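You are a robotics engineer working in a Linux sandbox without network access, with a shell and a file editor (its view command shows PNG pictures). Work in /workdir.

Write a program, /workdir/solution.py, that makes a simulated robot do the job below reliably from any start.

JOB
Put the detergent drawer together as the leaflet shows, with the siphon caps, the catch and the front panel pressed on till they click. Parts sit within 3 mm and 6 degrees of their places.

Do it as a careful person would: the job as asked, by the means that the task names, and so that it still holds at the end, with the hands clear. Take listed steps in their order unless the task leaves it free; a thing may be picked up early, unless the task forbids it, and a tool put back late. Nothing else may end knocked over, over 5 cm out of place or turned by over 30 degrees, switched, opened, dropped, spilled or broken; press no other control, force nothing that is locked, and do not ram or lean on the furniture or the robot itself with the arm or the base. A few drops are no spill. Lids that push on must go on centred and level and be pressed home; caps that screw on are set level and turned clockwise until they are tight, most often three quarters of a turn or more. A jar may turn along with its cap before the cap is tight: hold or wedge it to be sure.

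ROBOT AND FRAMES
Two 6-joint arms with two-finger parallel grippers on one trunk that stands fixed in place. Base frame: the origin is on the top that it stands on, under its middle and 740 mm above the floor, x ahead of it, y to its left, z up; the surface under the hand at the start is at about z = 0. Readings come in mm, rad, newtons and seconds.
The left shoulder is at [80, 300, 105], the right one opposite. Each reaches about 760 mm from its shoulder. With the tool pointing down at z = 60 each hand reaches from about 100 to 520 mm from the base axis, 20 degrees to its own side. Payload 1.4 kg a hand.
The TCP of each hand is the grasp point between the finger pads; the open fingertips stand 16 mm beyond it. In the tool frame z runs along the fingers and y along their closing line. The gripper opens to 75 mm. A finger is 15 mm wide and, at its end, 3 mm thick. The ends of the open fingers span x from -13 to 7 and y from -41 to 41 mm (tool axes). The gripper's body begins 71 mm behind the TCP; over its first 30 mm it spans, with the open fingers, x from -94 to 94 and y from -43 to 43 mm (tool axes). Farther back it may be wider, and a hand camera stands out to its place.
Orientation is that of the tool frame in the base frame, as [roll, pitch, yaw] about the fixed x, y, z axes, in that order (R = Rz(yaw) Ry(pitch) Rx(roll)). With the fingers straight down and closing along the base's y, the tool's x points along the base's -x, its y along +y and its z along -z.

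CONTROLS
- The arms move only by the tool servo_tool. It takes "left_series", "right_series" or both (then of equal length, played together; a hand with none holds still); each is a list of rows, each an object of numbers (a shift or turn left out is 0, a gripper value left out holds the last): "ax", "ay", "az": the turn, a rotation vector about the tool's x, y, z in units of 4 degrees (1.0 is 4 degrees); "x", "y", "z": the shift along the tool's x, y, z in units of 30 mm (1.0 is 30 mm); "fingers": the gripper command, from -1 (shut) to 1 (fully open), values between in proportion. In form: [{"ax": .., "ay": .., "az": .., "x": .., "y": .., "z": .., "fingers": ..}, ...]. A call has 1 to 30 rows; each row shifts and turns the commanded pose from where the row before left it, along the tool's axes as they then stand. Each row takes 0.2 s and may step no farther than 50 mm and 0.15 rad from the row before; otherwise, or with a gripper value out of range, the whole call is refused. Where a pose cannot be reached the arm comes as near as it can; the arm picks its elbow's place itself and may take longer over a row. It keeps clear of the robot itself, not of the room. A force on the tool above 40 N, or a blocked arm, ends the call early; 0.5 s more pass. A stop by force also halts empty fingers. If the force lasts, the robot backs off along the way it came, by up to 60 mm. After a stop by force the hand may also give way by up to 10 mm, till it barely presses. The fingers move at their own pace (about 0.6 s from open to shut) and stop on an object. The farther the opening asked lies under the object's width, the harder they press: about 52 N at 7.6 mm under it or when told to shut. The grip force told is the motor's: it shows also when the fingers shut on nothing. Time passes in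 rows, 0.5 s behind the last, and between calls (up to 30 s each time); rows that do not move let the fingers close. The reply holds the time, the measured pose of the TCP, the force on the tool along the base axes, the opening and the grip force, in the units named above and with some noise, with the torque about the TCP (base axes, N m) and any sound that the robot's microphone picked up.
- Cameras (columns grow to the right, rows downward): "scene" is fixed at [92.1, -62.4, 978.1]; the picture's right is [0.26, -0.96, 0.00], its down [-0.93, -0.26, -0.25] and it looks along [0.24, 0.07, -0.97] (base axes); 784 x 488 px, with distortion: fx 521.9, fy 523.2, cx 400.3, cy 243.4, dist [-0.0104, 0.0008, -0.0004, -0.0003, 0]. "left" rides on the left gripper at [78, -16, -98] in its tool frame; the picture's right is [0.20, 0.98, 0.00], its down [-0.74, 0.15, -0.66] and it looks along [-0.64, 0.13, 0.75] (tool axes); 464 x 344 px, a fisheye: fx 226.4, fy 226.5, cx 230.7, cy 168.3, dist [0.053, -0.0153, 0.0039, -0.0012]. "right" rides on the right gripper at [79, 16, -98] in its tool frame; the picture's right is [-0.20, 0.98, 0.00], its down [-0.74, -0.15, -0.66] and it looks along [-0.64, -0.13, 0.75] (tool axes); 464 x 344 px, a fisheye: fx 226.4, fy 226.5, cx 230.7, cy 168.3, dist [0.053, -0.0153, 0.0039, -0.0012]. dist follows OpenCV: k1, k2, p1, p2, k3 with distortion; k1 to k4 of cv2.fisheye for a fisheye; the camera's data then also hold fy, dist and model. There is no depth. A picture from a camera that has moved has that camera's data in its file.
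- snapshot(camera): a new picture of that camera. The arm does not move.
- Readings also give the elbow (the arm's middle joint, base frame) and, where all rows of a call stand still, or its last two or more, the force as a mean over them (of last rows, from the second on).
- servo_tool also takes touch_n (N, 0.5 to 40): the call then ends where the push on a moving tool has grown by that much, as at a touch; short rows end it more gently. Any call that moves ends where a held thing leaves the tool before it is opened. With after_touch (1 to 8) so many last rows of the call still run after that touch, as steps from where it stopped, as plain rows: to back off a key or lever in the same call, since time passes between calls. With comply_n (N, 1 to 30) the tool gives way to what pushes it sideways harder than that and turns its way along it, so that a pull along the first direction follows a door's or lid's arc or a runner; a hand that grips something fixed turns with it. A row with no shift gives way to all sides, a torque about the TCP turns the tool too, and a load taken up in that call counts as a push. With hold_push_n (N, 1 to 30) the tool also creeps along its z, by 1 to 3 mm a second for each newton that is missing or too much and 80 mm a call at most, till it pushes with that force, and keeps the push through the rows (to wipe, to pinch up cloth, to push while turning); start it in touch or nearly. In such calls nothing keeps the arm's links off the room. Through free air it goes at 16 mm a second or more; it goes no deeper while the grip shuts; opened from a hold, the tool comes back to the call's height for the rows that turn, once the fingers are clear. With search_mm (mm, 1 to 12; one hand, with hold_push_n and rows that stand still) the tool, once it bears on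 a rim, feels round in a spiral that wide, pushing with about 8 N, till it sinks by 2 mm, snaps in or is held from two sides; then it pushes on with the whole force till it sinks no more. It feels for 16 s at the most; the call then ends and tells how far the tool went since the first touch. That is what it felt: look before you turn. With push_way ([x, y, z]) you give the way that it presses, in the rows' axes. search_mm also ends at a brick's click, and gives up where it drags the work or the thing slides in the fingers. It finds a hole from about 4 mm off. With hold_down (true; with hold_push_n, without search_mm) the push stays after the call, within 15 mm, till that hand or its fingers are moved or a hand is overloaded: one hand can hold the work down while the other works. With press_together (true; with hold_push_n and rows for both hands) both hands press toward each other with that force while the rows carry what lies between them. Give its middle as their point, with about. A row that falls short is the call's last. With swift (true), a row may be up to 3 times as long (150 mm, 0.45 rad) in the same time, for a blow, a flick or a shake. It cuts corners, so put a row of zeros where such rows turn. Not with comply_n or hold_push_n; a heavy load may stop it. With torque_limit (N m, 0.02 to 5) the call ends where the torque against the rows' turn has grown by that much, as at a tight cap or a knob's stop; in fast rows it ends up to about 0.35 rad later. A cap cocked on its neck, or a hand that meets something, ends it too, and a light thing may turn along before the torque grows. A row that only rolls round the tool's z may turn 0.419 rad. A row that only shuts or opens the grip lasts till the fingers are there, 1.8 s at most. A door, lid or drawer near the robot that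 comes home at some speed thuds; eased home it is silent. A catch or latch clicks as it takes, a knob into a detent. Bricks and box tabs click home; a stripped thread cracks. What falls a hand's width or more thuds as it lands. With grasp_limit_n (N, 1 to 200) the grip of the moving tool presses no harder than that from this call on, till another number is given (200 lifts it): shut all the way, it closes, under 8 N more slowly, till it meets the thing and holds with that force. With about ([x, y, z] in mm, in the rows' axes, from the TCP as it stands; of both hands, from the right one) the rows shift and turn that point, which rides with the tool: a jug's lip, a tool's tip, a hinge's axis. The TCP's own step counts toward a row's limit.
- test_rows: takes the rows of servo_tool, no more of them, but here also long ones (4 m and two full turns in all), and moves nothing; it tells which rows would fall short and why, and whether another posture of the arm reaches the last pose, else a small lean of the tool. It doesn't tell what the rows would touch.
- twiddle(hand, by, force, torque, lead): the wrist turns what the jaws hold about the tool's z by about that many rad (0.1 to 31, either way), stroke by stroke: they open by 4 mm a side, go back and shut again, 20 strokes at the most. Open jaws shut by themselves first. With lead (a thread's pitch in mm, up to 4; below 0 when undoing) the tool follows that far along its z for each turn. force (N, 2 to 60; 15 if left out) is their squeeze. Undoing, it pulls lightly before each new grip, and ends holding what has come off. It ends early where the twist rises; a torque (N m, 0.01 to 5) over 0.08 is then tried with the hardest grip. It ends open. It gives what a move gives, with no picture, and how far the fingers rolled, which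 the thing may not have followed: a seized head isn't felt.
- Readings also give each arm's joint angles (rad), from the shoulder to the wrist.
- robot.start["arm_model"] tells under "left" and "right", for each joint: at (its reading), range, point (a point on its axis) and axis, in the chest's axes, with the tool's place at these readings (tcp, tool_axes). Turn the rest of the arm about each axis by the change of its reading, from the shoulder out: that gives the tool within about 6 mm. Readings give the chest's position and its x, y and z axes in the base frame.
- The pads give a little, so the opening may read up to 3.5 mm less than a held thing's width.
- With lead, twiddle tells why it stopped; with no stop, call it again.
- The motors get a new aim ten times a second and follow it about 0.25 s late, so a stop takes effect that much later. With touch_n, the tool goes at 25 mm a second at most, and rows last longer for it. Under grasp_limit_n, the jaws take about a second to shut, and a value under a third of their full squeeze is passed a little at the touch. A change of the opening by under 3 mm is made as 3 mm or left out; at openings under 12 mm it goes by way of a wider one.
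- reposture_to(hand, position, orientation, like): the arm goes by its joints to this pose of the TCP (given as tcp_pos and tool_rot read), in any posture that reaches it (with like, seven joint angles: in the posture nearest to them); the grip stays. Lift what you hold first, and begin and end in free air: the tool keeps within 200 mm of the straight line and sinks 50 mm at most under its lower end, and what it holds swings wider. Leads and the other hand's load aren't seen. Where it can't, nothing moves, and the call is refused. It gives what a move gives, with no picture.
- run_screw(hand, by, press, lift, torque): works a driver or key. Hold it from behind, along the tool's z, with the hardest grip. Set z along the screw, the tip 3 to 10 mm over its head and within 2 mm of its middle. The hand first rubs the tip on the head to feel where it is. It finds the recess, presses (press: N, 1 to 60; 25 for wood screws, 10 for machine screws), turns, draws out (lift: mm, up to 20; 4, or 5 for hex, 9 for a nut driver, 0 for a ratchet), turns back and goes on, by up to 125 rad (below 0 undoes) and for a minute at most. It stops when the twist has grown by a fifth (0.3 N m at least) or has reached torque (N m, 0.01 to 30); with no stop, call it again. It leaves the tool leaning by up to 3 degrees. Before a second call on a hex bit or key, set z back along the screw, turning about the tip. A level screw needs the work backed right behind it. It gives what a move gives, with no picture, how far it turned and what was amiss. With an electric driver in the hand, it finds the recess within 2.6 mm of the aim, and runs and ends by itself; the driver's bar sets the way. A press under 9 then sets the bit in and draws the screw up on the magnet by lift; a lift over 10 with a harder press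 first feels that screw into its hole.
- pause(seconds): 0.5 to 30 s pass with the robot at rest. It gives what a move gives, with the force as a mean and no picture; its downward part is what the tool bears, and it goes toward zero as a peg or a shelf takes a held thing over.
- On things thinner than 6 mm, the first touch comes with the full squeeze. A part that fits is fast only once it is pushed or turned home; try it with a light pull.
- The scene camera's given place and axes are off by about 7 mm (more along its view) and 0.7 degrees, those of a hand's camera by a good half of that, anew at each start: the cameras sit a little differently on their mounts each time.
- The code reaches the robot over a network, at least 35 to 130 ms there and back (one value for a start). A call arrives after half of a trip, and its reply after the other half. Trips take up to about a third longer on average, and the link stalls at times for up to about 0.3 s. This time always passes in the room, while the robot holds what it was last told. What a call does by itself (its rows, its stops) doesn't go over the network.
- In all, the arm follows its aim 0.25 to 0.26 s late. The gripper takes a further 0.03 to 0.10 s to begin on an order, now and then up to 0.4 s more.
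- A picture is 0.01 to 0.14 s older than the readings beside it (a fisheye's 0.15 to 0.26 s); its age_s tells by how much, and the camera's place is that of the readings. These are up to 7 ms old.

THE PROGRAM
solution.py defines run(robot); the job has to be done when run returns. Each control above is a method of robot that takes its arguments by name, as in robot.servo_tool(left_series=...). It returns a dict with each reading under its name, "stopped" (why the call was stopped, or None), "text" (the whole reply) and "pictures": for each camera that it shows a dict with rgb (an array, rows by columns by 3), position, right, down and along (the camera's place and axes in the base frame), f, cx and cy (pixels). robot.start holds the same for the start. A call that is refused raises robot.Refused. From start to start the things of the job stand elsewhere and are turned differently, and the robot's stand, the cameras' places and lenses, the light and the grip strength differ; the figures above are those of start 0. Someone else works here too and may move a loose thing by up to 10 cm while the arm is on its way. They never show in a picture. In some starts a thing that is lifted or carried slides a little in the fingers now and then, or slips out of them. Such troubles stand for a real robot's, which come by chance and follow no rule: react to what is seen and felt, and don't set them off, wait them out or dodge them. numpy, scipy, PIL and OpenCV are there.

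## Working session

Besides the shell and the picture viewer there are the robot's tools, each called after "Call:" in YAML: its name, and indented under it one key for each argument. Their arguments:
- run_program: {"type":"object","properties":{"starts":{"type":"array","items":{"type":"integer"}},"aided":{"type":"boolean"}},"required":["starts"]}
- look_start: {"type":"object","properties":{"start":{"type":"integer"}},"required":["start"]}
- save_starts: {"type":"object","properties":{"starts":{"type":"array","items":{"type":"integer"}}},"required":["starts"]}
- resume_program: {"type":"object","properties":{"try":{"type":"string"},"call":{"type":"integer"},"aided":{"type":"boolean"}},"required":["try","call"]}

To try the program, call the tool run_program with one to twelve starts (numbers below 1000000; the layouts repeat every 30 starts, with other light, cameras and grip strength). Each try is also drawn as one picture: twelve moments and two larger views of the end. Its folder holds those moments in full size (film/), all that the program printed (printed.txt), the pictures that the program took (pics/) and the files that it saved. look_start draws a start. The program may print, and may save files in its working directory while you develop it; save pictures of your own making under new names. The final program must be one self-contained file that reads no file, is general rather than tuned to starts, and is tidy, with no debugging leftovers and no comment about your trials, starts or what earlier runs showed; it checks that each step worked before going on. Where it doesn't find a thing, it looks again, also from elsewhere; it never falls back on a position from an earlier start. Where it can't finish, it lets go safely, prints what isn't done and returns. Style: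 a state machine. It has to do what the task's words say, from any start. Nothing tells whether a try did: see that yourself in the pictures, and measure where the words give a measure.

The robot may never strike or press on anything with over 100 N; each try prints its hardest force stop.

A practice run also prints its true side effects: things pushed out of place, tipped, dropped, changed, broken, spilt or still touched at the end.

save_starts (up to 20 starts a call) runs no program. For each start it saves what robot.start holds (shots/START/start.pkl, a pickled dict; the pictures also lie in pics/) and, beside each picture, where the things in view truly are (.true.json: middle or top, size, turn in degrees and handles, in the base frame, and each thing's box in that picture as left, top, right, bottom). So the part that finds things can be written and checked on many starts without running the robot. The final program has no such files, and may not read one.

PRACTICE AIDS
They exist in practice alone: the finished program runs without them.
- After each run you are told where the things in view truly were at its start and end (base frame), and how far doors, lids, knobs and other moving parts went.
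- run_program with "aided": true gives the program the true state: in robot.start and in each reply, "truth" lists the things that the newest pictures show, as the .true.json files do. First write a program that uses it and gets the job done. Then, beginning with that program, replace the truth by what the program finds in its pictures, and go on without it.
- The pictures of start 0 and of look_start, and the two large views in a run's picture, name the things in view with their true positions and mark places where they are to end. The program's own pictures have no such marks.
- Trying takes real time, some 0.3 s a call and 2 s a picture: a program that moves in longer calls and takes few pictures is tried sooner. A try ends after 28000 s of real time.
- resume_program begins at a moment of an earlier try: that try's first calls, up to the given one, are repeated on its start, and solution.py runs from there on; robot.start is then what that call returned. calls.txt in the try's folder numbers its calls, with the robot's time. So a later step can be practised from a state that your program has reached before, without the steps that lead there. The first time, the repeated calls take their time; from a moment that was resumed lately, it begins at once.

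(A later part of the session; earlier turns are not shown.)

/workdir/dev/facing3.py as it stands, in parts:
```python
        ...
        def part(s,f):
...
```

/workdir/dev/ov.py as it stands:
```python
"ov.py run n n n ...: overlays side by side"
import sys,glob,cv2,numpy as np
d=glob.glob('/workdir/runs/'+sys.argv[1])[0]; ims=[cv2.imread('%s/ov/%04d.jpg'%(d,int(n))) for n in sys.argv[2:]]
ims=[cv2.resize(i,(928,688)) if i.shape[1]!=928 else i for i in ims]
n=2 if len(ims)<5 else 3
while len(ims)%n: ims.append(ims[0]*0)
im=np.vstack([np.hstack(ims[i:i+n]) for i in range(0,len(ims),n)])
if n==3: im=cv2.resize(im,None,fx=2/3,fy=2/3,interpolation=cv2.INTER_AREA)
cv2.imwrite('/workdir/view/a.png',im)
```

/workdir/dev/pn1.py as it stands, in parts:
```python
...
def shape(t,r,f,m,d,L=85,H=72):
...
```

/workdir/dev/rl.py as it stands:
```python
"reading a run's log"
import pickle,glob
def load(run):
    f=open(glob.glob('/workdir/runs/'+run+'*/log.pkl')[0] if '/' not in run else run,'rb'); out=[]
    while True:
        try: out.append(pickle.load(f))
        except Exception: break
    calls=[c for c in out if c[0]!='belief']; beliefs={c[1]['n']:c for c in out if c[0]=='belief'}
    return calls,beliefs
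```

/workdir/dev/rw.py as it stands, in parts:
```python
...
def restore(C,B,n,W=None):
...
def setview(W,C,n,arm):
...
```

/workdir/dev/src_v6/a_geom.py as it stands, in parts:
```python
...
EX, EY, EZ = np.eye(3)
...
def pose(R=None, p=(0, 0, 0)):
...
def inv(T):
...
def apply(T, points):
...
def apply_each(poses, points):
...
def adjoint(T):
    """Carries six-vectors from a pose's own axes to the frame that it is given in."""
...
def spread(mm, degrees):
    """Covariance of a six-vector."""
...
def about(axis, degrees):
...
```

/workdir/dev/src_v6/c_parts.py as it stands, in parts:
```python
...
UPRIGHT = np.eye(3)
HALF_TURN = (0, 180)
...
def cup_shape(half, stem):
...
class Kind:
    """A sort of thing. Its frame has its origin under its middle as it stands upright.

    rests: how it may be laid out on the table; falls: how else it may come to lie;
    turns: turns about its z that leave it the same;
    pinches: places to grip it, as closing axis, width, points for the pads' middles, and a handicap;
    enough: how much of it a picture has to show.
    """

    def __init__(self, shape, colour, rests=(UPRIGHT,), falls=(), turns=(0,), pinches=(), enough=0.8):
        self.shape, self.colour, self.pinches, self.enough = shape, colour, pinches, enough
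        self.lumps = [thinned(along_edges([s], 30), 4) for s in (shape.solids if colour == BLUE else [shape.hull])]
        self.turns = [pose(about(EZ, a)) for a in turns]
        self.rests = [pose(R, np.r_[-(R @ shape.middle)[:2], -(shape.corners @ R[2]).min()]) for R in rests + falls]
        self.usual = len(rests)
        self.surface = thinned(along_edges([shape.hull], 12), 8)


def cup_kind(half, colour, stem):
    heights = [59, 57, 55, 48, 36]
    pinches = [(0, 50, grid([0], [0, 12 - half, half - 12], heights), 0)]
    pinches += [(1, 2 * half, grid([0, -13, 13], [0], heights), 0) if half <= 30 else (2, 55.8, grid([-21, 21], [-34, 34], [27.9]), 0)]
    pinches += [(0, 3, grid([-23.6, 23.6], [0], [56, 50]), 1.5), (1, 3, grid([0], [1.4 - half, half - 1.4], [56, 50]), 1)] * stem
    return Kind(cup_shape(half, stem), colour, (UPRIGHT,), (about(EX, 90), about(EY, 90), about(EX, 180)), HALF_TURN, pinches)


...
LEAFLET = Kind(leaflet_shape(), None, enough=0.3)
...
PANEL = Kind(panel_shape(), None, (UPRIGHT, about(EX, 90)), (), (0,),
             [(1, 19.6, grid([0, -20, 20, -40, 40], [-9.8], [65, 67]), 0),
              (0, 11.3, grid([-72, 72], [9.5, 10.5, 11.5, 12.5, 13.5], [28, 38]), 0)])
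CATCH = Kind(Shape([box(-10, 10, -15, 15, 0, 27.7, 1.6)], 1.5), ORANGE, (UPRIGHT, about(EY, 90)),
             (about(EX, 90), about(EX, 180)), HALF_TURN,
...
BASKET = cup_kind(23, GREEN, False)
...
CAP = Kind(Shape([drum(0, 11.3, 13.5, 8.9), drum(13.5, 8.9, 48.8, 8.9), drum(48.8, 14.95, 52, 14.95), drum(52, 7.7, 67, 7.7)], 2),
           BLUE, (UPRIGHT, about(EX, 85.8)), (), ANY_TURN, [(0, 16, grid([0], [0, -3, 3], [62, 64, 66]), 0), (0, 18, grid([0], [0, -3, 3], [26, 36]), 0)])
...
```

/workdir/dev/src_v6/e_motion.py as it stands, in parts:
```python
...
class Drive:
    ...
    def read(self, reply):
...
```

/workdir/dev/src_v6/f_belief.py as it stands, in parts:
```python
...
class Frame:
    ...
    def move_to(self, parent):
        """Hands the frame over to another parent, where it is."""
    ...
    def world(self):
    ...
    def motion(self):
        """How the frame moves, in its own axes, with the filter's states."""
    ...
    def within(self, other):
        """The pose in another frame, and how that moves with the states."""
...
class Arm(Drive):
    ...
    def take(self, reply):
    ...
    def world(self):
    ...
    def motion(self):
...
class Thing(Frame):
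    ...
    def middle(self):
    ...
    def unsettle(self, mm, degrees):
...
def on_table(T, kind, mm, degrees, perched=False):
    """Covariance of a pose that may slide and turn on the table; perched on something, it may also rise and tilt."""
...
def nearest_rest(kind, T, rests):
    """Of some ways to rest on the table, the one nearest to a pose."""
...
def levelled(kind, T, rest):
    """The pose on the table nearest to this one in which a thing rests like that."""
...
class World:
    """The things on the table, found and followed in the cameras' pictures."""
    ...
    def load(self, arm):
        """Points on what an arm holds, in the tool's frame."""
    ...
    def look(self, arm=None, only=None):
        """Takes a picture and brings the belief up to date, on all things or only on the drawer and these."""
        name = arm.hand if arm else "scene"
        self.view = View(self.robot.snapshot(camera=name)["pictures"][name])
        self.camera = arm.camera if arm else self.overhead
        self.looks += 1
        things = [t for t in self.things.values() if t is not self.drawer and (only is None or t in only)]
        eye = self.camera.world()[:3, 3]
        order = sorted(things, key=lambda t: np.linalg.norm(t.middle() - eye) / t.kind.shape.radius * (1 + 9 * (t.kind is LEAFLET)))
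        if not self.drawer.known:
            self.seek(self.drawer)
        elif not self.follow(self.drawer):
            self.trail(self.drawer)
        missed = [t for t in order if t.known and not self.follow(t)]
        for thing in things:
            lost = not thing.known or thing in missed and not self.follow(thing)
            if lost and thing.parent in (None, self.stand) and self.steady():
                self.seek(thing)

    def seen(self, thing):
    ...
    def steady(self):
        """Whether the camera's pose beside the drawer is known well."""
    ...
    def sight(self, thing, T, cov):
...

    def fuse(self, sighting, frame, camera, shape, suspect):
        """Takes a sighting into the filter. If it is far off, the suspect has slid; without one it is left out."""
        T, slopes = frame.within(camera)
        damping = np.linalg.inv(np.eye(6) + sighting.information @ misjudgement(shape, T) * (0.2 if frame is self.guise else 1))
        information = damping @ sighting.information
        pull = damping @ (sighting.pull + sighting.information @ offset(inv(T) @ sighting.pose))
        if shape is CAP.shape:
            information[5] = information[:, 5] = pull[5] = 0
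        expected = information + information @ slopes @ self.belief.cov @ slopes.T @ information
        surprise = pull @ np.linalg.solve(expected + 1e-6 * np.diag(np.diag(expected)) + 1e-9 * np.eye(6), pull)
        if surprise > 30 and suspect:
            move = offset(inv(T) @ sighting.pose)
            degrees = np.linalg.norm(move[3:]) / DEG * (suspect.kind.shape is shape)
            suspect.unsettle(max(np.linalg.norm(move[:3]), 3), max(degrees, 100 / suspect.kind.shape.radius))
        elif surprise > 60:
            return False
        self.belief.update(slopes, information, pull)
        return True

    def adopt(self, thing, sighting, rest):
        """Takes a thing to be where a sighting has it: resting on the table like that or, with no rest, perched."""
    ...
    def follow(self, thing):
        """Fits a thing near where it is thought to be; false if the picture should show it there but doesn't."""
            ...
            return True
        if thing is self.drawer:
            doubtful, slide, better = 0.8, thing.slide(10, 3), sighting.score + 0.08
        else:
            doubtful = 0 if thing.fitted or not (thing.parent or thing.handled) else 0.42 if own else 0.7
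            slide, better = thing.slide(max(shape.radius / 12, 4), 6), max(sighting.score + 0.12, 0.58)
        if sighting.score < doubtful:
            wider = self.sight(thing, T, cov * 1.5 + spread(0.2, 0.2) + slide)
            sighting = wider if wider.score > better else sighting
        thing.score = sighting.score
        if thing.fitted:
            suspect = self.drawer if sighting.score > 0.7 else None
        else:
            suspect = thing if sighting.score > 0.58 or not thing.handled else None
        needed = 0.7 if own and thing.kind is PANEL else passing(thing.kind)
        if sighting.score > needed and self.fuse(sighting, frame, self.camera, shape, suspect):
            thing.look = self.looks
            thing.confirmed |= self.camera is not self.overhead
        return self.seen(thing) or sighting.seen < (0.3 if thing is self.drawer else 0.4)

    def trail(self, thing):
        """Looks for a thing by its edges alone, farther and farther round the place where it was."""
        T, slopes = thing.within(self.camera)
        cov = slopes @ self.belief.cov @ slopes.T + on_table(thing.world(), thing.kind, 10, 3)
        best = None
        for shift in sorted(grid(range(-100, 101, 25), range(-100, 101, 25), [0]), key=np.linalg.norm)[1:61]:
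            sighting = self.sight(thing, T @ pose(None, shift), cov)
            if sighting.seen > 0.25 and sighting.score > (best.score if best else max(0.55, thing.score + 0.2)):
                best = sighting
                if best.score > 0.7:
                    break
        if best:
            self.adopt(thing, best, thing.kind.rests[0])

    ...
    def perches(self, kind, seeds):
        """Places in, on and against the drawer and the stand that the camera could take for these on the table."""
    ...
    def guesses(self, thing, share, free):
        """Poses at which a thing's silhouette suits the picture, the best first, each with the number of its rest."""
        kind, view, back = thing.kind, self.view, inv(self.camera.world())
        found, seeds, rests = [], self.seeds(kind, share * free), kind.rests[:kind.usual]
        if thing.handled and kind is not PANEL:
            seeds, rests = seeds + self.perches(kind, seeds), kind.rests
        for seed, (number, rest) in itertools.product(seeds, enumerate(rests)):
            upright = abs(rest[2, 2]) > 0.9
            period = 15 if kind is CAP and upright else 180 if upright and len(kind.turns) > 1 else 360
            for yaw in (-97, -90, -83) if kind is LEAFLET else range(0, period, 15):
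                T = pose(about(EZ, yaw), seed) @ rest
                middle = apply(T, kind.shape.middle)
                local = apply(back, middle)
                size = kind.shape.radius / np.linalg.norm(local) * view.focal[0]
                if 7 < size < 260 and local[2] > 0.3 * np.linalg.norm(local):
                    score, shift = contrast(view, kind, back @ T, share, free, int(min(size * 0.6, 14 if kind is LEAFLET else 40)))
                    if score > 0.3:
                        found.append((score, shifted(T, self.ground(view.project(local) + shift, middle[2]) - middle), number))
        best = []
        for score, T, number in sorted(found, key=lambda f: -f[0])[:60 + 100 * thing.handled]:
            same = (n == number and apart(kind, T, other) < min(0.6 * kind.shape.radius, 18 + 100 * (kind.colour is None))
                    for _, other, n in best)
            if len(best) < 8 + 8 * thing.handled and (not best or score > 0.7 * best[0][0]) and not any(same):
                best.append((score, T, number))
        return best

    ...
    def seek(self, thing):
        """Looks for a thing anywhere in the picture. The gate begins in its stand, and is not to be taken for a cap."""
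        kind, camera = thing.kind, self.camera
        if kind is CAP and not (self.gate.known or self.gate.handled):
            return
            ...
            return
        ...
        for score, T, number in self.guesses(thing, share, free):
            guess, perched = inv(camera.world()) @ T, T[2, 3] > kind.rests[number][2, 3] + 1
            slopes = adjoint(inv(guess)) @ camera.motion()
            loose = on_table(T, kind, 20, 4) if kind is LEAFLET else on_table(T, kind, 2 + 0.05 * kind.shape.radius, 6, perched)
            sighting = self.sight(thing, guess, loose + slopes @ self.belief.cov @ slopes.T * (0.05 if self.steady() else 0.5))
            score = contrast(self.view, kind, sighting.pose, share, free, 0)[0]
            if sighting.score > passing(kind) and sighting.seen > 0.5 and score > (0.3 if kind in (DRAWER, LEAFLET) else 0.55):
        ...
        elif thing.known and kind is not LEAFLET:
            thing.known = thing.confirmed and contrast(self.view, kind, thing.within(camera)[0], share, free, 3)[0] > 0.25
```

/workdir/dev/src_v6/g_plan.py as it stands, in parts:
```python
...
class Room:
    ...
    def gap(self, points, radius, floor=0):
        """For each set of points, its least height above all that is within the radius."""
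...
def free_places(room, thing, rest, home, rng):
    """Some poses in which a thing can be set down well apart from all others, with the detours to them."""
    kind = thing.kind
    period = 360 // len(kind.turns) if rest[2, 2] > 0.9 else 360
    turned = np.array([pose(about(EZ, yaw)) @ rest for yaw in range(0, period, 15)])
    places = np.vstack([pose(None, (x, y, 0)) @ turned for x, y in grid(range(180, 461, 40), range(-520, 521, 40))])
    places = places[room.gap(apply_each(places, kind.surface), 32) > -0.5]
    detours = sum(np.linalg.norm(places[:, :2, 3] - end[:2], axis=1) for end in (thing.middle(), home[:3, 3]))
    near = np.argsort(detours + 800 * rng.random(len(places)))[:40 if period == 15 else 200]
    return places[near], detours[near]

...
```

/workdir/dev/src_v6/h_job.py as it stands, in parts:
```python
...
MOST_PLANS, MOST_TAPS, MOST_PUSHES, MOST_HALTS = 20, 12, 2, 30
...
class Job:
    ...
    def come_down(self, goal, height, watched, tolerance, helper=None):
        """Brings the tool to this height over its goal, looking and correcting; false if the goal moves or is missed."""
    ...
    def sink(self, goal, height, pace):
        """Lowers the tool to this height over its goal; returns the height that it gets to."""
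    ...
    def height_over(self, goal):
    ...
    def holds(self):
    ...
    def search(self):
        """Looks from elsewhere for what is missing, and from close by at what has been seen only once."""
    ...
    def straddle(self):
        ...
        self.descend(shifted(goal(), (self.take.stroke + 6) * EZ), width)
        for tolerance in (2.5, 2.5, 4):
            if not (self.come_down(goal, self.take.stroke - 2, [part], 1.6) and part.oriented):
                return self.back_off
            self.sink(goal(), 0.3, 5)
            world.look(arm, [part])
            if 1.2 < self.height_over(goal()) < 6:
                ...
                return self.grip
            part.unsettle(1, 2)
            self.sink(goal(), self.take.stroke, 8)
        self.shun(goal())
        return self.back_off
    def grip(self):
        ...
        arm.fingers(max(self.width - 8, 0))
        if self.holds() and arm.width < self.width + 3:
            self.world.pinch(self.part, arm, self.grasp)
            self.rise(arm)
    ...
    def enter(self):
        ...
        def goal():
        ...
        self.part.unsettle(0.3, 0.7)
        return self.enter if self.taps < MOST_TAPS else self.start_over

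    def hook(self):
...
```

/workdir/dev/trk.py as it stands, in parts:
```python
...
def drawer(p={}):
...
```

```bash
cd /workdir; python3 dev/ov.py 023_start174 318 321 323 324
```

```text
(no output)
```

View /workdir/view/a.png

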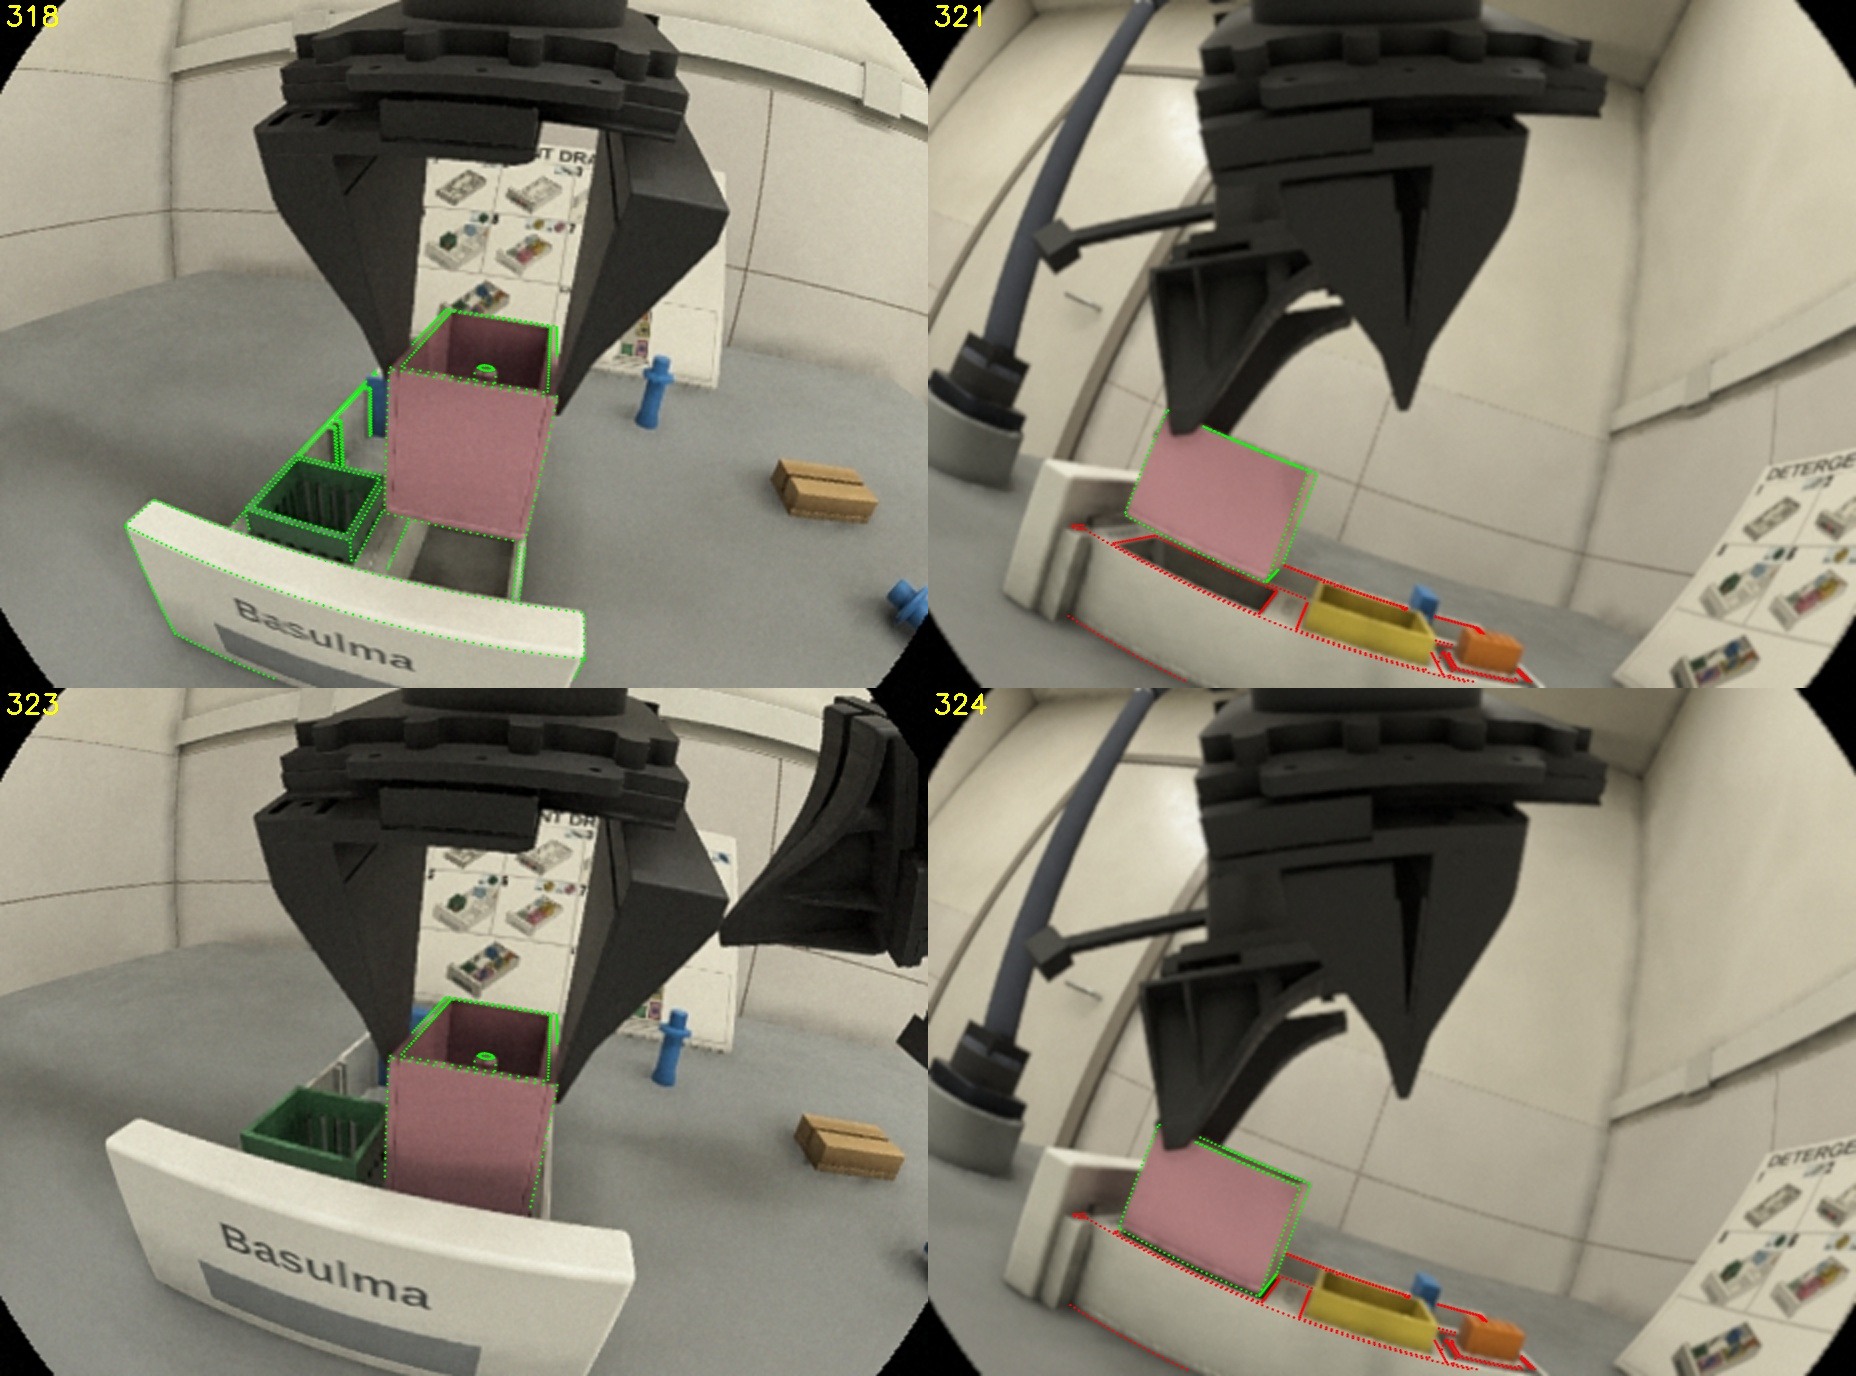

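```bash
cd /workdir; python3 - <<'E'
import re
def sub(f,a,b,n=1):
    s=open(f).read(); assert s.count(a)>=1,(f,a); assert n!=1 or s.count(a)==1,(f,a,s.count(a)); open(f,'w').write(s.replace(a,b))
c='src/c_parts.py'; f='src/f_belief.py'; g='src/g_plan.py'; h='src/h_job.py'
sub(c,'''    rests: how it may be laid out on the table; falls: how else it may come to lie;
    turns: turns about its z that leave it the same;
''','''    rests: how it may be laid out on the table; falls: how else it may come to lie; leans: how it may lean on something;
    turns: turns about its z that leave it the same; rivals: turns about its middle that leave it looking much the same;
''')
sub(c,'''    def __init__(self, shape, colour, rests=(UPRIGHT,), falls=(), turns=(0,), pinches=(), enough=0.8):
''','''    def __init__(self, shape, colour, rests=(UPRIGHT,), falls=(), turns=(0,), pinches=(), enough=0.8, leans=(), rivals=()):
''')
sub(c,'''        self.rests = [pose(R, np.r_[-(R @ shape.middle)[:2], -(shape.corners @ R[2]).min()]) for R in rests + falls]
        self.usual = len(rests)
''','''        self.rivals = [pose(R, shape.middle - R @ shape.middle) for R in rivals]
        self.ways = [pose(R, np.r_[-(R @ shape.middle)[:2], -(shape.corners @ R[2]).min()]) for R in rests + falls + leans]
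        self.rests, self.usual = self.ways[:len(rests + falls)], len(rests)
''')
sub(c,'''    return Kind(cup_shape(half, stem), colour, (UPRIGHT,), (about(EX, 90), about(EY, 90), about(EX, 180)), HALF_TURN, pinches)
''','''    size = np.array([50, 2 * half, 55.8])
    rivals = [R for R in Rotation.create_group("O").as_matrix().round() if np.abs(np.abs(R) @ size - size).max() < 11]
    return Kind(cup_shape(half, stem), colour, (UPRIGHT,), (about(EX, 90), about(EY, 90), about(EX, 180)), HALF_TURN, pinches,
                rivals=[R for R in rivals if R[:, 0].sum() > 0 and np.trace(R) < 3 or R[2, 0] and R[:, 1].sum() > 0])
''')
sub(c,'''[9.5, 10.5, 11.5, 12.5, 13.5], [28, 38]), 0)])
''','''[9.5, 10.5, 11.5, 12.5, 13.5], [28, 38]), 0)],
             leans=tuple(about(EX, angle) for angle in (-65, -45, -25, 25, 45, 65)))
''')
E
python3 - <<'E'
import numpy as np
from scipy.spatial.transform import Rotation
G=Rotation.create_group("O").as_matrix().round()
Z=np.diag([-1.,-1,1])
# classes under right multiplication by half turn about z
sel=[R for R in G if R[:,0].sum()>0]
print(len(sel), len({(min(tuple(R.ravel()),tuple((R@Z).ravel()))) for R in sel}))
E
```

```text
12 12
```

```bash
cd /workdir; python3 - <<'E'
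def sub(f,a,b,n=1):
    s=open(f).read(); assert s.count(a)>=1,(f,a); assert n!=1 or s.count(a)==1,(f,a,s.count(a)); open(f,'w').write(s.replace(a,b))
c='src/c_parts.py'; f='src/f_belief.py'; g='src/g_plan.py'; h='src/h_job.py'
sub(c,'''    size = np.array([50, 2 * half, 55.8])
    rivals = [R for R in Rotation.create_group("O").as_matrix().round() if np.abs(np.abs(R) @ size - size).max() < 11]
    return Kind(cup_shape(half, stem), colour, (UPRIGHT,), (about(EX, 90), about(EY, 90), about(EX, 180)), HALF_TURN, pinches,
                rivals=[R for R in rivals if R[:, 0].sum() > 0 and np.trace(R) < 3 or R[2, 0] and R[:, 1].sum() > 0])
''','''    size = np.array([50, 2 * half, 55.8])
    quarter_turns = [R for R in Rotation.create_group("O").as_matrix().round() if R[:, 0].sum() > 0 and np.trace(R) < 3]
    return Kind(cup_shape(half, stem), colour, (UPRIGHT,), (about(EX, 90), about(EY, 90), about(EX, 180)), HALF_TURN, pinches,
                rivals=[R for R in quarter_turns if np.abs(np.abs(R) @ size - size).max() < 11])
''')
sub(f,'''        """Takes a picture and brings the belief up to date, on all things or only on the drawer and these."""
''','''        """Takes a picture and brings the belief up to date, on all things or only on the drawer and these.

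        Where the drawer doesn't show, the parts that are fitted to it stand in for it.
        """
''')
sub(f,'''        things = [t for t in self.things.values() if t is not self.drawer and (only is None or t in only)]
        eye = self.camera.world()[:3, 3]
        order = sorted(things, key=lambda t: np.linalg.norm(t.middle() - eye) / t.kind.shape.radius * (1 + 9 * (t.kind is LEAFLET)))
        if not self.drawer.known:
            self.seek(self.drawer)
        elif not self.follow(self.drawer):
            self.trail(self.drawer)
''','''        if not self.drawer.known:
            self.seek(self.drawer)
        elif not self.follow(self.drawer):
            self.trail(self.drawer)
        things = [t for t in self.things.values()
                  if t is not self.drawer and (only is None or t in only or t.fitted and not self.seen(self.drawer))]
        eye = self.camera.world()[:3, 3]
        order = sorted(things, key=lambda t: np.linalg.norm(t.middle() - eye) / t.kind.shape.radius * (1 + 9 * (t.kind is LEAFLET)))
''')
sub(f,'''    def fuse(self, sighting, frame, camera, shape, suspect):
''','''    def sight_at(self, thing, place, perched):
        """Fits a thing from a guess at its place in the room."""
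        kind, guess = thing.kind, inv(self.camera.world()) @ place
        slopes = adjoint(inv(guess)) @ self.camera.motion()
        loose = on_table(place, kind, 20, 4) if kind is LEAFLET else on_table(place, kind, 2 + 0.05 * kind.shape.radius, 6, perched)
        return self.sight(thing, guess, loose + slopes @ self.belief.cov @ slopes.T * (0.05 if self.steady() else 0.5))

    def fuse(self, sighting, frame, camera, shape, suspect):
''')
sub(f,'''            sighting = wider if wider.score > better else sighting
        thing.score = sighting.score
''','''            sighting = wider if wider.score > better else sighting
        if not thing.parent and sighting.score < 0.78 and sighting.seen > 0.5 and self.mistaken(thing, sighting):
            return True
        thing.score = sighting.score
''')
sub(f,'''    def trail(self, thing):
''','''    def mistaken(self, thing, sighting):
        """Tries a loose thing in the poses that look much like its own; true if one of them fits clearly better."""
        kind, place, perched, fits = thing.kind, self.camera.world() @ sighting.pose, thing.perched(), []
        for T in (place @ S for S in kind.rivals if thing.handled or S[2, 2] > 0.9):
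            rest = None if perched else nearest_rest(kind, T, kind.rests)
            fits.append((self.sight_at(thing, T if perched else levelled(kind, T, rest), perched), rest))
        fits = [fit for fit in fits if fit[0].score > max(sighting.score + 0.1, 0.65)]
        if fits:
            self.adopt(thing, *max(fits, key=lambda fit: fit[0].score))
        return bool(fits)

    def trail(self, thing):
''')
sub(f,'''each with the number of its rest."""''','''each with the number of its way to lie."""''')
sub(f,'''        found, seeds, rests = [], self.seeds(kind, share * free), kind.rests[:kind.usual]
        if thing.handled and kind is not PANEL:
            seeds, rests = seeds + self.perches(kind, seeds), kind.rests
        for seed, (number, rest) in itertools.product(seeds, enumerate(rests)):
            upright = abs(rest[2, 2]) > 0.9
''','''        found, seeds = [], self.seeds(kind, share * free)
        if thing.handled and kind is not PANEL:
            seeds += self.perches(kind, seeds)
        for seed, (number, rest) in itertools.product(seeds, enumerate(kind.ways if thing.handled else kind.ways[:kind.usual])):
            upright = abs(rest[2, 2]) > 0.9
''')
sub(f,'''            guess, perched = inv(camera.world()) @ T, T[2, 3] > kind.rests[number][2, 3] + 1
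            slopes = adjoint(inv(guess)) @ camera.motion()
            loose = on_table(T, kind, 20, 4) if kind is LEAFLET else on_table(T, kind, 2 + 0.05 * kind.shape.radius, 6, perched)
            sighting = self.sight(thing, guess, loose + slopes @ self.belief.cov @ slopes.T * (0.05 if self.steady() else 0.5))
''','''            perched = number >= len(kind.rests) or T[2, 3] > kind.rests[number][2, 3] + 1
            sighting = self.sight_at(thing, T, perched)
''')
sub(f,'''        kind, camera = thing.kind, self.camera
        if kind is CAP and''','''        kind = thing.kind
        if kind is CAP and''')
sub(f,'''thing.within(camera)[0], share, free, 3)[0] > 0.25''','''thing.within(self.camera)[0], share, free, 3)[0] > 0.25''')
sub(h,'''        for tolerance in (2.5, 2.5, 4):
            if not (self.come_down(goal, self.take.stroke - 2, [part], 1.6) and part.oriented):
                return self.back_off
            self.sink(goal(), 0.3, 5)
''','''        height = 0.3
        for tolerance in (2.5, 2.5, 4):
            if not (self.come_down(goal, self.take.stroke - 2, [part], 1.6) and part.oriented):
                return self.back_off
            self.sink(goal(), height, 5)
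''')
sub(h,'''            part.unsettle(1, 2)
            self.sink(goal(), self.take.stroke, 8)
''','''            height += np.clip(-self.height_over(goal()), 0, 6)
            part.unsettle(1, 2)
            self.sink(goal(), self.take.stroke, 8)
''')
sub(h,'''        if self.holds() and arm.width < self.width + 3:
''','''        if self.holds() and -3.8 < arm.width - self.width < 2.2:
''')
sub(h,'''        return self.enter if self.taps < MOST_TAPS else self.start_over
''','''        return self.enter if self.taps % 4 and self.taps < MOST_TAPS else self.start_over
''')
E
grep -n "perched()" src/*.py
python3 - <<'E'
import glob,re,collections,numpy as np
D=collections.defaultdict(list)
for f in glob.glob('/workdir/runs/0[12]*/trace.txt'):
    L=open(f).read().splitlines(); w=None
    for i,l in enumerate(L):
        m=re.search(r'\] plan (.*) (left|right) w (\d+)',l)
        if m: w=(m[1].split()[-1],int(m[3]))
        if re.search(r'\] grip ',l) and w and i+1<len(L):
            m=re.search(r' w ([\d.]+) ',L[i+1])
            if m: D[w].append(float(m[1])-w[1])
for k,v in sorted(D.items()): print(k,len(v),np.percentile(v,[0,2,10,50,90,98,100]).round(1))
E
```

```text
src/f_belief.py:391:        kind, place, perched, fits = thing.kind, self.camera.world() @ sighting.pose, thing.perched(), []
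src/h_job.py:290:                part.lay(shifted(part.world(), SWEEP * unit(way)), 8, 15, part.perched())
src/h_job.py:318:        T, perched = part.world() @ ways[scores.argmax()], part.perched()
('basket', 46) 49 [-8.2 -8.2 -1.  -0.8 20.  20.  20.1]
('basket', 50) 50 [-5.  -1.3 -1.  -0.8 19.9 20.1 20.1]
('cap', 16) 192 [-8.4 -1.4 -1.3 -1.  19.8 20.1 20.4]
('cap', 18) 31 [-2.  -2.  -1.9 19.9 19.9 20.1 20.1]
('catch', 20) 34 [-1.1 -1.  -1.  -0.8 20.  20.4 20.5]
('catch', 30) 101 [-1.2 -1.1 -1.  -0.8 19.8 20.2 20.3]
('cup', 3) 22 [-1.1 -1.1 -1.1 -1.  -0.9 19.9 20.1]
('cup', 50) 88 [-1.4 -1.2 -1.1 -0.9 20.  20.1 20.2]
('cup', 56) 1 [-0.9 -0.9 -0.9 -0.9 -0.9 -0.9 -0.9]
('cup', 60) 58 [-1.4 -1.3 -1.1 -0.8 14.9 15.  15. ]
('gate', 12) 66 [-1.  -1.  -0.9 -0.7 20.3 20.5 20.5]
('gate', 36) 28 [-1.2 -1.2 -1.2 -0.9 -0.7 19.8 19.9]
('panel', 11) 111 [-0.2 -0.1  0.   0.2 19.7 20.2 20.3]
('panel', 18) 2 [20.1 20.1 20.1 20.1 20.1 20.1 20.1]
('panel', 20) 80 [-1.5 -1.4 -1.4 -1.1 20.  20.3 20.3]
```

```bash
cd /workdir; python3 - <<'E'
def sub(f,a,b,n=1):
    s=open(f).read(); assert s.count(a)>=1,(f,a); assert n!=1 or s.count(a)==1,(f,a,s.count(a)); open(f,'w').write(s.replace(a,b))
g='src/g_plan.py'
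sub(g,'''    """Some poses in which a thing can be set down well apart from all others, with the detours to them."""
''','''    """Some poses in which a thing can be set down well apart from all others, with the detours to them.

    A place where it would topple onto something counts as farther away.
    """
''')
sub(g,'''    near = np.argsort(detours + 800''','''    detours += 600 * (room.gap(apply_each(places, kind.surface), round(apply(rest, kind.surface)[:, 2].max())) < -0.5)
    near = np.argsort(detours + 800''')
E
cat dev/lib.py | head -30; cat > dev/lean.py <<'E'
from rw import *
C,B=load('023_start176'); W=None
for n in [n for n in sorted(B) if 79<=n<=100][:9]:
    W,arm,only=restore(C,B,n,W)
    p=W.things['panel']; p.known=False; p.move_to(None); t0=time.process_time(); W.look(arm,[p])
    x=[x for x in C[n][2].get('truth',[]) if x['name']=='drawer front panel']; d=[x for x in C[n][2].get('truth',[]) if x['name']=='detergent drawer']
    bias=W.drawer.middle()-d[0]['centre'] if d else 0
    o='%d%s '%(n,'h' if arm else 's')
    if not x: o+='(hidden)'
    if p.known:
        T=p.world(); o+='%.2f'%p.score
        if x: o+=' d%s t%.0f/%.0f'%((p.middle()-bias-x[0]['centre']).round(),np.degrees(np.arccos(np.clip(T[2,2],-1,1))),x[0]['tilt'])
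    else: o+='?'
    print(o,'%.1fs'%(time.process_time()-t0),flush=True)
E
cd dev; python3 lean.py; grep -nE "basket" ../runs/023_start172/trace.txt | grep -E "look|plan " | cut -c1-200 | head -30
```

```text
import pickle,time,sys,json,glob,os
for f in sorted(glob.glob('/workdir/src/*.py')): exec(compile(open(f).read(),f,'exec'))
np.set_printoptions(linewidth=200,suppress=True,precision=2)
from sheet import sheet
def overlay(W,z=2):
    v=W.view; im=cv2.resize(v.rgb[:,:,::-1],None,fx=z,fy=z,interpolation=cv2.INTER_CUBIC)
    for t in W.known():
        T=t.within(W.camera)[0]
        try: o=Outline(v,t.kind.shape,t.kind.colour,T,t.world()[2,:3],[(a,inv(W.camera.world())@b,c) for a,b,c in W.screens(t,t.world())])
        except Exception as e: continue
        for u in o.uv: cv2.circle(im,tuple(int(a) for a in((u+.5)*z-.5)*16),10,(0,255,0) if W.seen(t) else (0,0,255),-1,cv2.LINE_AA,4)
    return im[::-1,::-1].copy() if v.fisheye else im
NAMES={'drawer':'detergent drawer','leaflet':'detergent drawer leaflet','panel':'drawer front panel','basket':'tablet basket','catch':'release catch','gate':'liquid gate','first cap':'siphon cap','second cap':'siphon cap'}
def versus(W,truth):
    out=[]
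    for n,t in W.things.items():
        c=[x for x in truth if x['name']==NAMES.get(n,n)]
        if not t.known: out.append(n+':?'); continue
        if not c: continue
        m=t.middle(); x=min(c,key=lambda x:np.linalg.norm(m-x['centre'])); tilt=np.degrees(np.arccos(np.clip(t.world()[2,2],-1,1)))
        out.append(f"{n}:{np.linalg.norm((m-x['centre'])[:2]):.0f}"+('' if abs(tilt-x['tilt'])<10 else ' TILT')+f"({t.score:.2f}{'*' if W.seen(t) else ''})")
    return ' '.join(out)
81s 0.89 d[  5.  -6. -10.] t44/45 11.2s
83h 0.96 d[  9. -10. -10.] t43/45 3.8s
85h 0.88 d[ 3. -8. -5.] t43/45 5.8s
87h 0.81 d[ 3. -8. -6.] t44/45 3.7s
89h 0.54 d[ 5. -0. -3.] t45/45 7.0s
91h ? 3.9s
93h ? 5.3s
95h ? 0.1s
97h ? 4.6s
4:[3 13s]   look scene fingers:0.58/62% fingers:0.64/62%  | unknown: drawer leaflet panel softener cup bleach cup basket catch stand gate first cap second cap
6:[4 13s]   look left drawer:0.94/100% panel:0.69/70% softener:0.92/100% catch:0.86/100% stand:0.82/100% gate:0.78/73% first:0.79/100% second:0.60/100%  | unknown: leaflet bleach cup basket
8:[5 13s]   look right drawer:0.87/100% panel:0.66/100% stand:0.85/58% softener:0.94/100% gate:0.80/60% second:0.81/98% first:0.81/100% catch:0.81/100% bleach:0.72/100% basket:0.72/54%  | unknown: lea
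11:[7 30s]   look left drawer:0.93/95% panel:0.66/68% bleach:0.91/99% first:0.80/100% basket:0.64/59% catch:0.93/55% leaflet:0.91/55%  | unknown:
18:[12 44s]   look scene drawer:0.81/81% softener:0.95/100% stand:0.87/75% gate:0.83/76% second:0.83/92% basket:0.64/100% catch:0.84/100% leaflet:0.84/49%  | unknown:
451:[205 403s]   look scene drawer:0.79/75% softener:0.95/100% stand:0.90/100% second:0.82/92% basket:0.64/91% leaflet:0.96/44% catch:0.87/65% gate:0.83/70%  | unknown:
574:[261 496s] plan basket cpu 59
575:[261 496s] plan basket left w 46 pad [ 0.  0. 55.] +15 +15 [276. 456.  28.] final
581:[266 513s]   look left basket:0.58/86% bleach:0.71/23%  | unknown:
586:[269 517s]   look left basket:0.58/89%  | unknown:
590:[271 520s]   look left basket:0.60/88%  | unknown:
596:[273 521s]   look left basket:0.57/89%  | unknown:
604:[277 526s]   look left basket:0.61/84%  | unknown:
606:[277 526s] plan basket cpu 61
607:[277 526s] plan basket left w 46 pad [ 0.  0. 55.] +15 +15 [274. 454.  29.] final
611:[280 534s]   look left basket:0.60/79% bleach:0.71/24%  | unknown:
616:[283 538s]   look left basket:0.56/88%  | unknown:
620:[285 540s]   look left basket:0.56/87%  | unknown:
626:[287 542s]   look left basket:0.54/89%  | unknown:
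635:[292 548s]   look left basket:0.61/82%  | unknown:
637:[292 548s] plan basket cpu 62
638:[292 548s] plan basket left w 50 pad [ 0.  0. 55.] +0 +0 [273. 461.  29.] final
641:[294 553s]   look left basket:0.63/98% bleach:0.81/26%  | unknown:
646:[297 557s]   look left basket:0.62/100%  | unknown:
650:[299 559s]   look left basket:0.62/100%  | unknown:
656:[301 561s]   look left basket:0.59/100%  | unknown:
664:[305 567s]   look left basket:0.62/82%  | unknown:
667:[307 571s]   look left drawer:0.93/28% panel:0.56/72% basket:0.63/82% bleach:0.95/100% gate:0.84/59% leaflet:0.96/28%  | unknown:
672:[310 579s]   look right drawer:0.79/71% basket:0.82/92%  | unknown:
676:[312 582s]   look left drawer:0.92/32% basket:MISS(0.48) | unknown:
```

```bash
cd /workdir/dev; cat > rival.py <<'E'
from rw import *
C,B=load('023_start172'); W=None
for n in (7,12,205,266,269,277,280,294,297):
    W,arm,only=restore(C,B,n,W)
    p=W.things['basket']; y0=np.degrees(np.arctan2(*p.world()[[1,0],0])); t0=time.process_time(); W.look(arm,[p])
    x=[x for x in C[n][2].get('truth',[]) if x['name']=='tablet basket']
    print(n,'h' if arm else 's','yaw %.0f -> %.0f'%(y0,np.degrees(np.arctan2(*p.world()[[1,0],0]))),x and x[0]['yaw'],'%.2f'%p.score,'%.1fs'%(time.process_time()-t0),flush=True)
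E
python3 rival.py; cat surv.py
```

```text
7 h yaw -69 -> 21 -161.0 0.79 0.3s
12 s yaw -67 -> 20 -161.0 0.80 0.4s
205 s yaw -68 -> 20 -161.0 0.79 0.4s
266 h yaw 112 -> -159 -161.0 0.84 0.2s
269 h yaw 111 -> 111 -161.0 0.58 0.2s
277 h yaw 111 -> 111 -161.0 0.61 0.2s
280 h yaw -69 -> 21 -161.0 0.81 0.3s
294 h yaw 112 -> 112 -160.0 0.63 0.2s
297 h yaw 112 -> 112 -160.0 0.62 0.2s
"replays the survey of logged runs with the current source"
from lib import *
from rl import load
for p in sorted(glob.glob('surveys/%s.pkl'%(sys.argv[1] if len(sys.argv)>1 else '*'))):
    C,B=load(p)
    class R:
        start=C[0][2]; n=0
        def __getattr__(s,name):
            def call(**k):
                s.n+=1; assert C[s.n][0]==name; return C[s.n][2]
            return call
    J=Job(R()); W=J.world; t0=time.time(); hist={n:'' for n in W.things}; look=W.look
    def look1(*a):
        look(*a)
        for n,t in W.things.items(): hist[n]+='*' if W.seen(t) else '-' if t.known else '.'
    W.look=look1; J.survey()
    TR=[x for n in B for x in C[n][2].get('truth',[])]; bias=W.drawer.middle()-next(x['centre'] for x in TR if x['name']=='detergent drawer'); out=[]
    for n,t in W.things.items():
        c=[x for x in TR if x['name']==NAMES.get(n,n)]
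        d=min([np.linalg.norm((t.middle()-bias-x['centre'])[:2]) for x in c] or [0])
        if not t.known or d>12 and t.kind is not LEAFLET or not getattr(t,'confirmed',True): out.append('%s:%s %s'%(n,'%.0f'%d if t.known else '?',hist[n]))
    print(p[-7:-4],'%.0fs'%(time.time()-t0),'drawer',hist['drawer'],'panel',hist['panel'],'gate',hist['gate'],'|',*out,flush=True)
```

```bash
cd /workdir/dev; cat > rival2.py <<'E'
from rw import *
C,B=load('023_start172'); W=None
for n in (7,266,269,271,273,277,280,283,285,294,297,299):
    W,arm,only=restore(C,B,n,W); setview(W,C,n,arm); p=W.things['basket']
    T,sl=p.within(W.camera); cov=sl@W.belief.cov@sl.T*1.5+spread(.2,.2)
    s=W.sight(p,T,cov); S=[S for S in BASKET.rivals if S[2,2]>.9][0]
    a=W.sight_at(p,levelled(BASKET,W.camera.world()@s.pose@S,BASKET.rests[0]),False)
    A=adjoint(inv(S)); b=W.sight(p,s.pose@S,A@cov@A.T+spread(3,2))
    c=W.sight(p,s.pose@S,spread(4,2))
    print(n,'%.2f %.2f %.2f %.2f'%(s.score,a.score,b.score,c.score),(apply(W.camera.world()@b.pose,BASKET.shape.middle)-p.middle()).round(1))
E
python3 rival2.py
```

```text
7 0.67 0.71 0.80 0.80 [ -5.4 -17.6 -10. ]
266 0.58 0.84 0.90 0.90 [2.2 7.3 1.8]
269 0.58 0.48 0.88 0.88 [ 0.1 -1.5 -8.9]
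271 0.60 0.48 0.91 0.91 [ -1.8  -1.  -11.2]
273 0.57 0.43 0.89 0.88 [ -1.1  -0.4 -11.5]
277 0.61 0.40 0.89 0.86 [-1.5 -0.5 -8.1]
280 0.60 0.83 0.90 0.90 [ 1.   9.4 -4.2]
283 0.56 0.47 0.83 0.84 [  0.9   2.  -10.9]
285 0.56 0.46 0.84 0.84 [  0.6   0.8 -10.8]
294 0.63 0.56 0.92 0.93 [ 4.2  0.9 -7.9]
297 0.62 0.48 0.92 0.92 [  6.   -0.6 -10. ]
299 0.62 0.47 0.93 0.93 [ 5.9  0.  -9. ]
```

```bash
cd /workdir; python3 - <<'E'
def sub(f,a,b,n=1):
    s=open(f).read(); assert s.count(a)>=1,(f,a); assert n!=1 or s.count(a)==1,(f,a,s.count(a)); open(f,'w').write(s.replace(a,b))
f='src/f_belief.py'
s=open(f).read(); i=s.index('        kind, place, perched, fits = thing.kind'); j=s.index('    def trail(')
s=s[:i]+'''        rivals = [self.sight(thing, sighting.pose @ S, spread(4, 2)) for S in thing.kind.rivals if thing.handled or S[2, 2] > 0.9]
        best = max([sighting] + rivals, key=lambda fit: fit.score)
        better = best.score > max(sighting.score + 0.1, 0.65)
        if better:
            rest = nearest_rest(thing.kind, self.camera.world() @ best.pose, thing.kind.rests)
            self.adopt(thing, best, None if thing.perched() else rest)
        return better

'''+s[j:]
open(f,'w').write(s)
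E
cd dev; python3 rival.py; cat > rival3.py <<'E'
"how often do rivals win where they should not"
from rw import *
m0=World.mistaken; out=[]
def m1(W,t,s):
    if not t.kind.rivals: return False
    r=[W.sight(t,s.pose@S,spread(4,2)).score for S in t.kind.rivals if t.handled or S[2,2]>.9]
    if r: out.append('%s%s %.2f/%.2f'%(t.name[:3],'H'*t.handled,s.score,max(r))+'!!!'*(max(r)>max(s.score+.1,.65)))
    return False
World.mistaken=m1
for run in sys.argv[1:]:
    C,B=load(run); W=None; del out[:]
    for n in sorted(B):
        W,arm,only=restore(C,B,n,W)
        ts=[t for t in (only or W.things.values()) if t.known and not t.parent and t.kind.rivals]
        if ts and W.drawer.known:
            setview(W,C,n,arm); W.looks+=1; W.follow(W.drawer)
            for t in ts: W.follow(t)
    print(run,*out,flush=True); del C,B
E
(python3 rival3.py 023_start168 023_start169 023_start170 023_start171 023_start173 > /tmp/a.txt &  python3 rival3.py 023_start174 023_start175 023_start177 023_start178 023_start179 > /tmp/b.txt; wait); cat /tmp/a.txt /tmp/b.txt
```

```text
7 h yaw -69 -> 21 -161.0 0.79 0.3s
12 s yaw -67 -> 20 -161.0 0.83 0.5s
205 s yaw -68 -> 20 -161.0 0.80 0.4s
266 h yaw 112 -> -159 -161.0 0.90 0.3s
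269 h yaw 111 -> -159 -161.0 0.88 0.3s
277 h yaw 111 -> -159 -161.0 0.86 0.2s
280 h yaw -69 -> 21 -161.0 0.90 0.3s
294 h yaw 112 -> -158 -160.0 0.93 0.2s
297 h yaw 112 -> -158 -160.0 0.92 0.2sTraceback (most recent call last):
  File "/workdir/dev/rival3.py", line 17, in <module>
    for t in ts: W.follow(t)
                 ~~~~~~~~^^^
  File "/workdir/src/f_belief.py", line 376, in follow
    if not thing.parent and sighting.score < 0.78 and sighting.seen > 0.5 and self.mistaken(thing, sighting):
                                                                              ~~~~~~~~~~~~~^^^^^^^^^^^^^^^^^
  File "/workdir/dev/rival3.py", line 7, in m1
    if r: out.append('%s%s %.2f/%.2f'%(t.name[:3],'H'*t.handled,s.score,max(r))+'!!!'*(max(r)>max(s.score+.1,.65)))
                                                                                ~~~~~^^~~~~~~~~~~~~~~~~~~~~~~~~~~~
TypeError: can't multiply sequence by non-int of type 'numpy.bool'
Traceback (most recent call last):
  File "/workdir/dev/rival3.py", line 17, in <module>
    for t in ts: W.follow(t)
                 ~~~~~~~~^^^
  File "/workdir/src/f_belief.py", line 376, in follow
    if not thing.parent and sighting.score < 0.78 and sighting.seen > 0.5 and self.mistaken(thing, sighting):
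                                                                              ~~~~~~~~~~~~~^^^^^^^^^^^^^^^^^
  File "/workdir/dev/rival3.py", line 7, in m1
    if r: out.append('%s%s %.2f/%.2f'%(t.name[:3],'H'*t.handled,s.score,max(r))+'!!!'*(max(r)>max(s.score+.1,.65)))
                                                                                ~~~~~^^~~~~~~~~~~~~~~~~~~~~~~~~~~~
TypeError: can't multiply sequence by non-int of type 'numpy.bool'
```

```bash
cd /workdir/dev; sed -i "s/'!!!'\*(max(r)>max(s.score+.1,.65))/'!!!'*bool(max(r)>max(s.score+.1,.65))/" rival3.py
(python3 rival3.py 023_start168 023_start169 023_start170 023_start171 023_start173 > /tmp/a.txt &  python3 rival3.py 023_start174 023_start175 023_start177 023_start178 023_start179 > /tmp/b.txt; wait); cat /tmp/a.txt /tmp/b.txt
```

```text
023_start168 ble 0.71/0.46 bas 0.71/0.64 bas 0.71/0.47
023_start169 ble 0.75/0.54 bas 0.70/0.58 bas 0.68/0.40
023_start170 bas 0.76/0.70
023_start171 ble 0.67/0.45 bas 0.70/0.51 ble 0.77/0.31 bas 0.74/0.55 ble 0.75/0.44 bas 0.69/0.47 bas 0.73/0.55 bas 0.66/0.57 ble 0.70/0.55 bas 0.73/0.51 bas 0.71/0.49 bas 0.63/0.45 ble 0.72/0.44
023_start173 ble 0.72/0.43 bas 0.68/0.62 ble 0.77/0.48
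023_start174 bas 0.69/0.63 bas 0.75/0.57 ble 0.71/0.40 sofH 0.77/0.86
023_start175 bas 0.72/0.57 ble 0.67/0.43 bas 0.72/0.61 ble 0.67/0.53 bas 0.76/0.44 bas 0.69/0.60 ble 0.77/0.52 bas 0.63/0.50 bas 0.68/0.65 ble 0.75/0.57
023_start177 ble 0.73/0.47 bas 0.76/0.62 ble 0.67/0.60 bas 0.65/0.62 basH 0.76/0.78 basH 0.74/0.68 basH 0.73/0.69 basH 0.75/0.69 basH 0.77/0.71 basH 0.75/0.67 basH 0.75/0.69 basH 0.73/0.81 basH 0.71/0.67 basH 0.70/0.85!!!
023_start178 bas 0.77/0.66 bas 0.76/0.53 ble 0.75/0.57 bas 0.75/0.53 ble 0.77/0.46
023_start179 ble 0.70/0.46 bas 0.75/0.65 bas 0.77/0.43 bas 0.75/0.54 bas 0.74/0.54 bleH 0.67/0.69 bleH 0.67/0.66 bleH 0.68/0.65 bleH 0.65/0.83!!!
```

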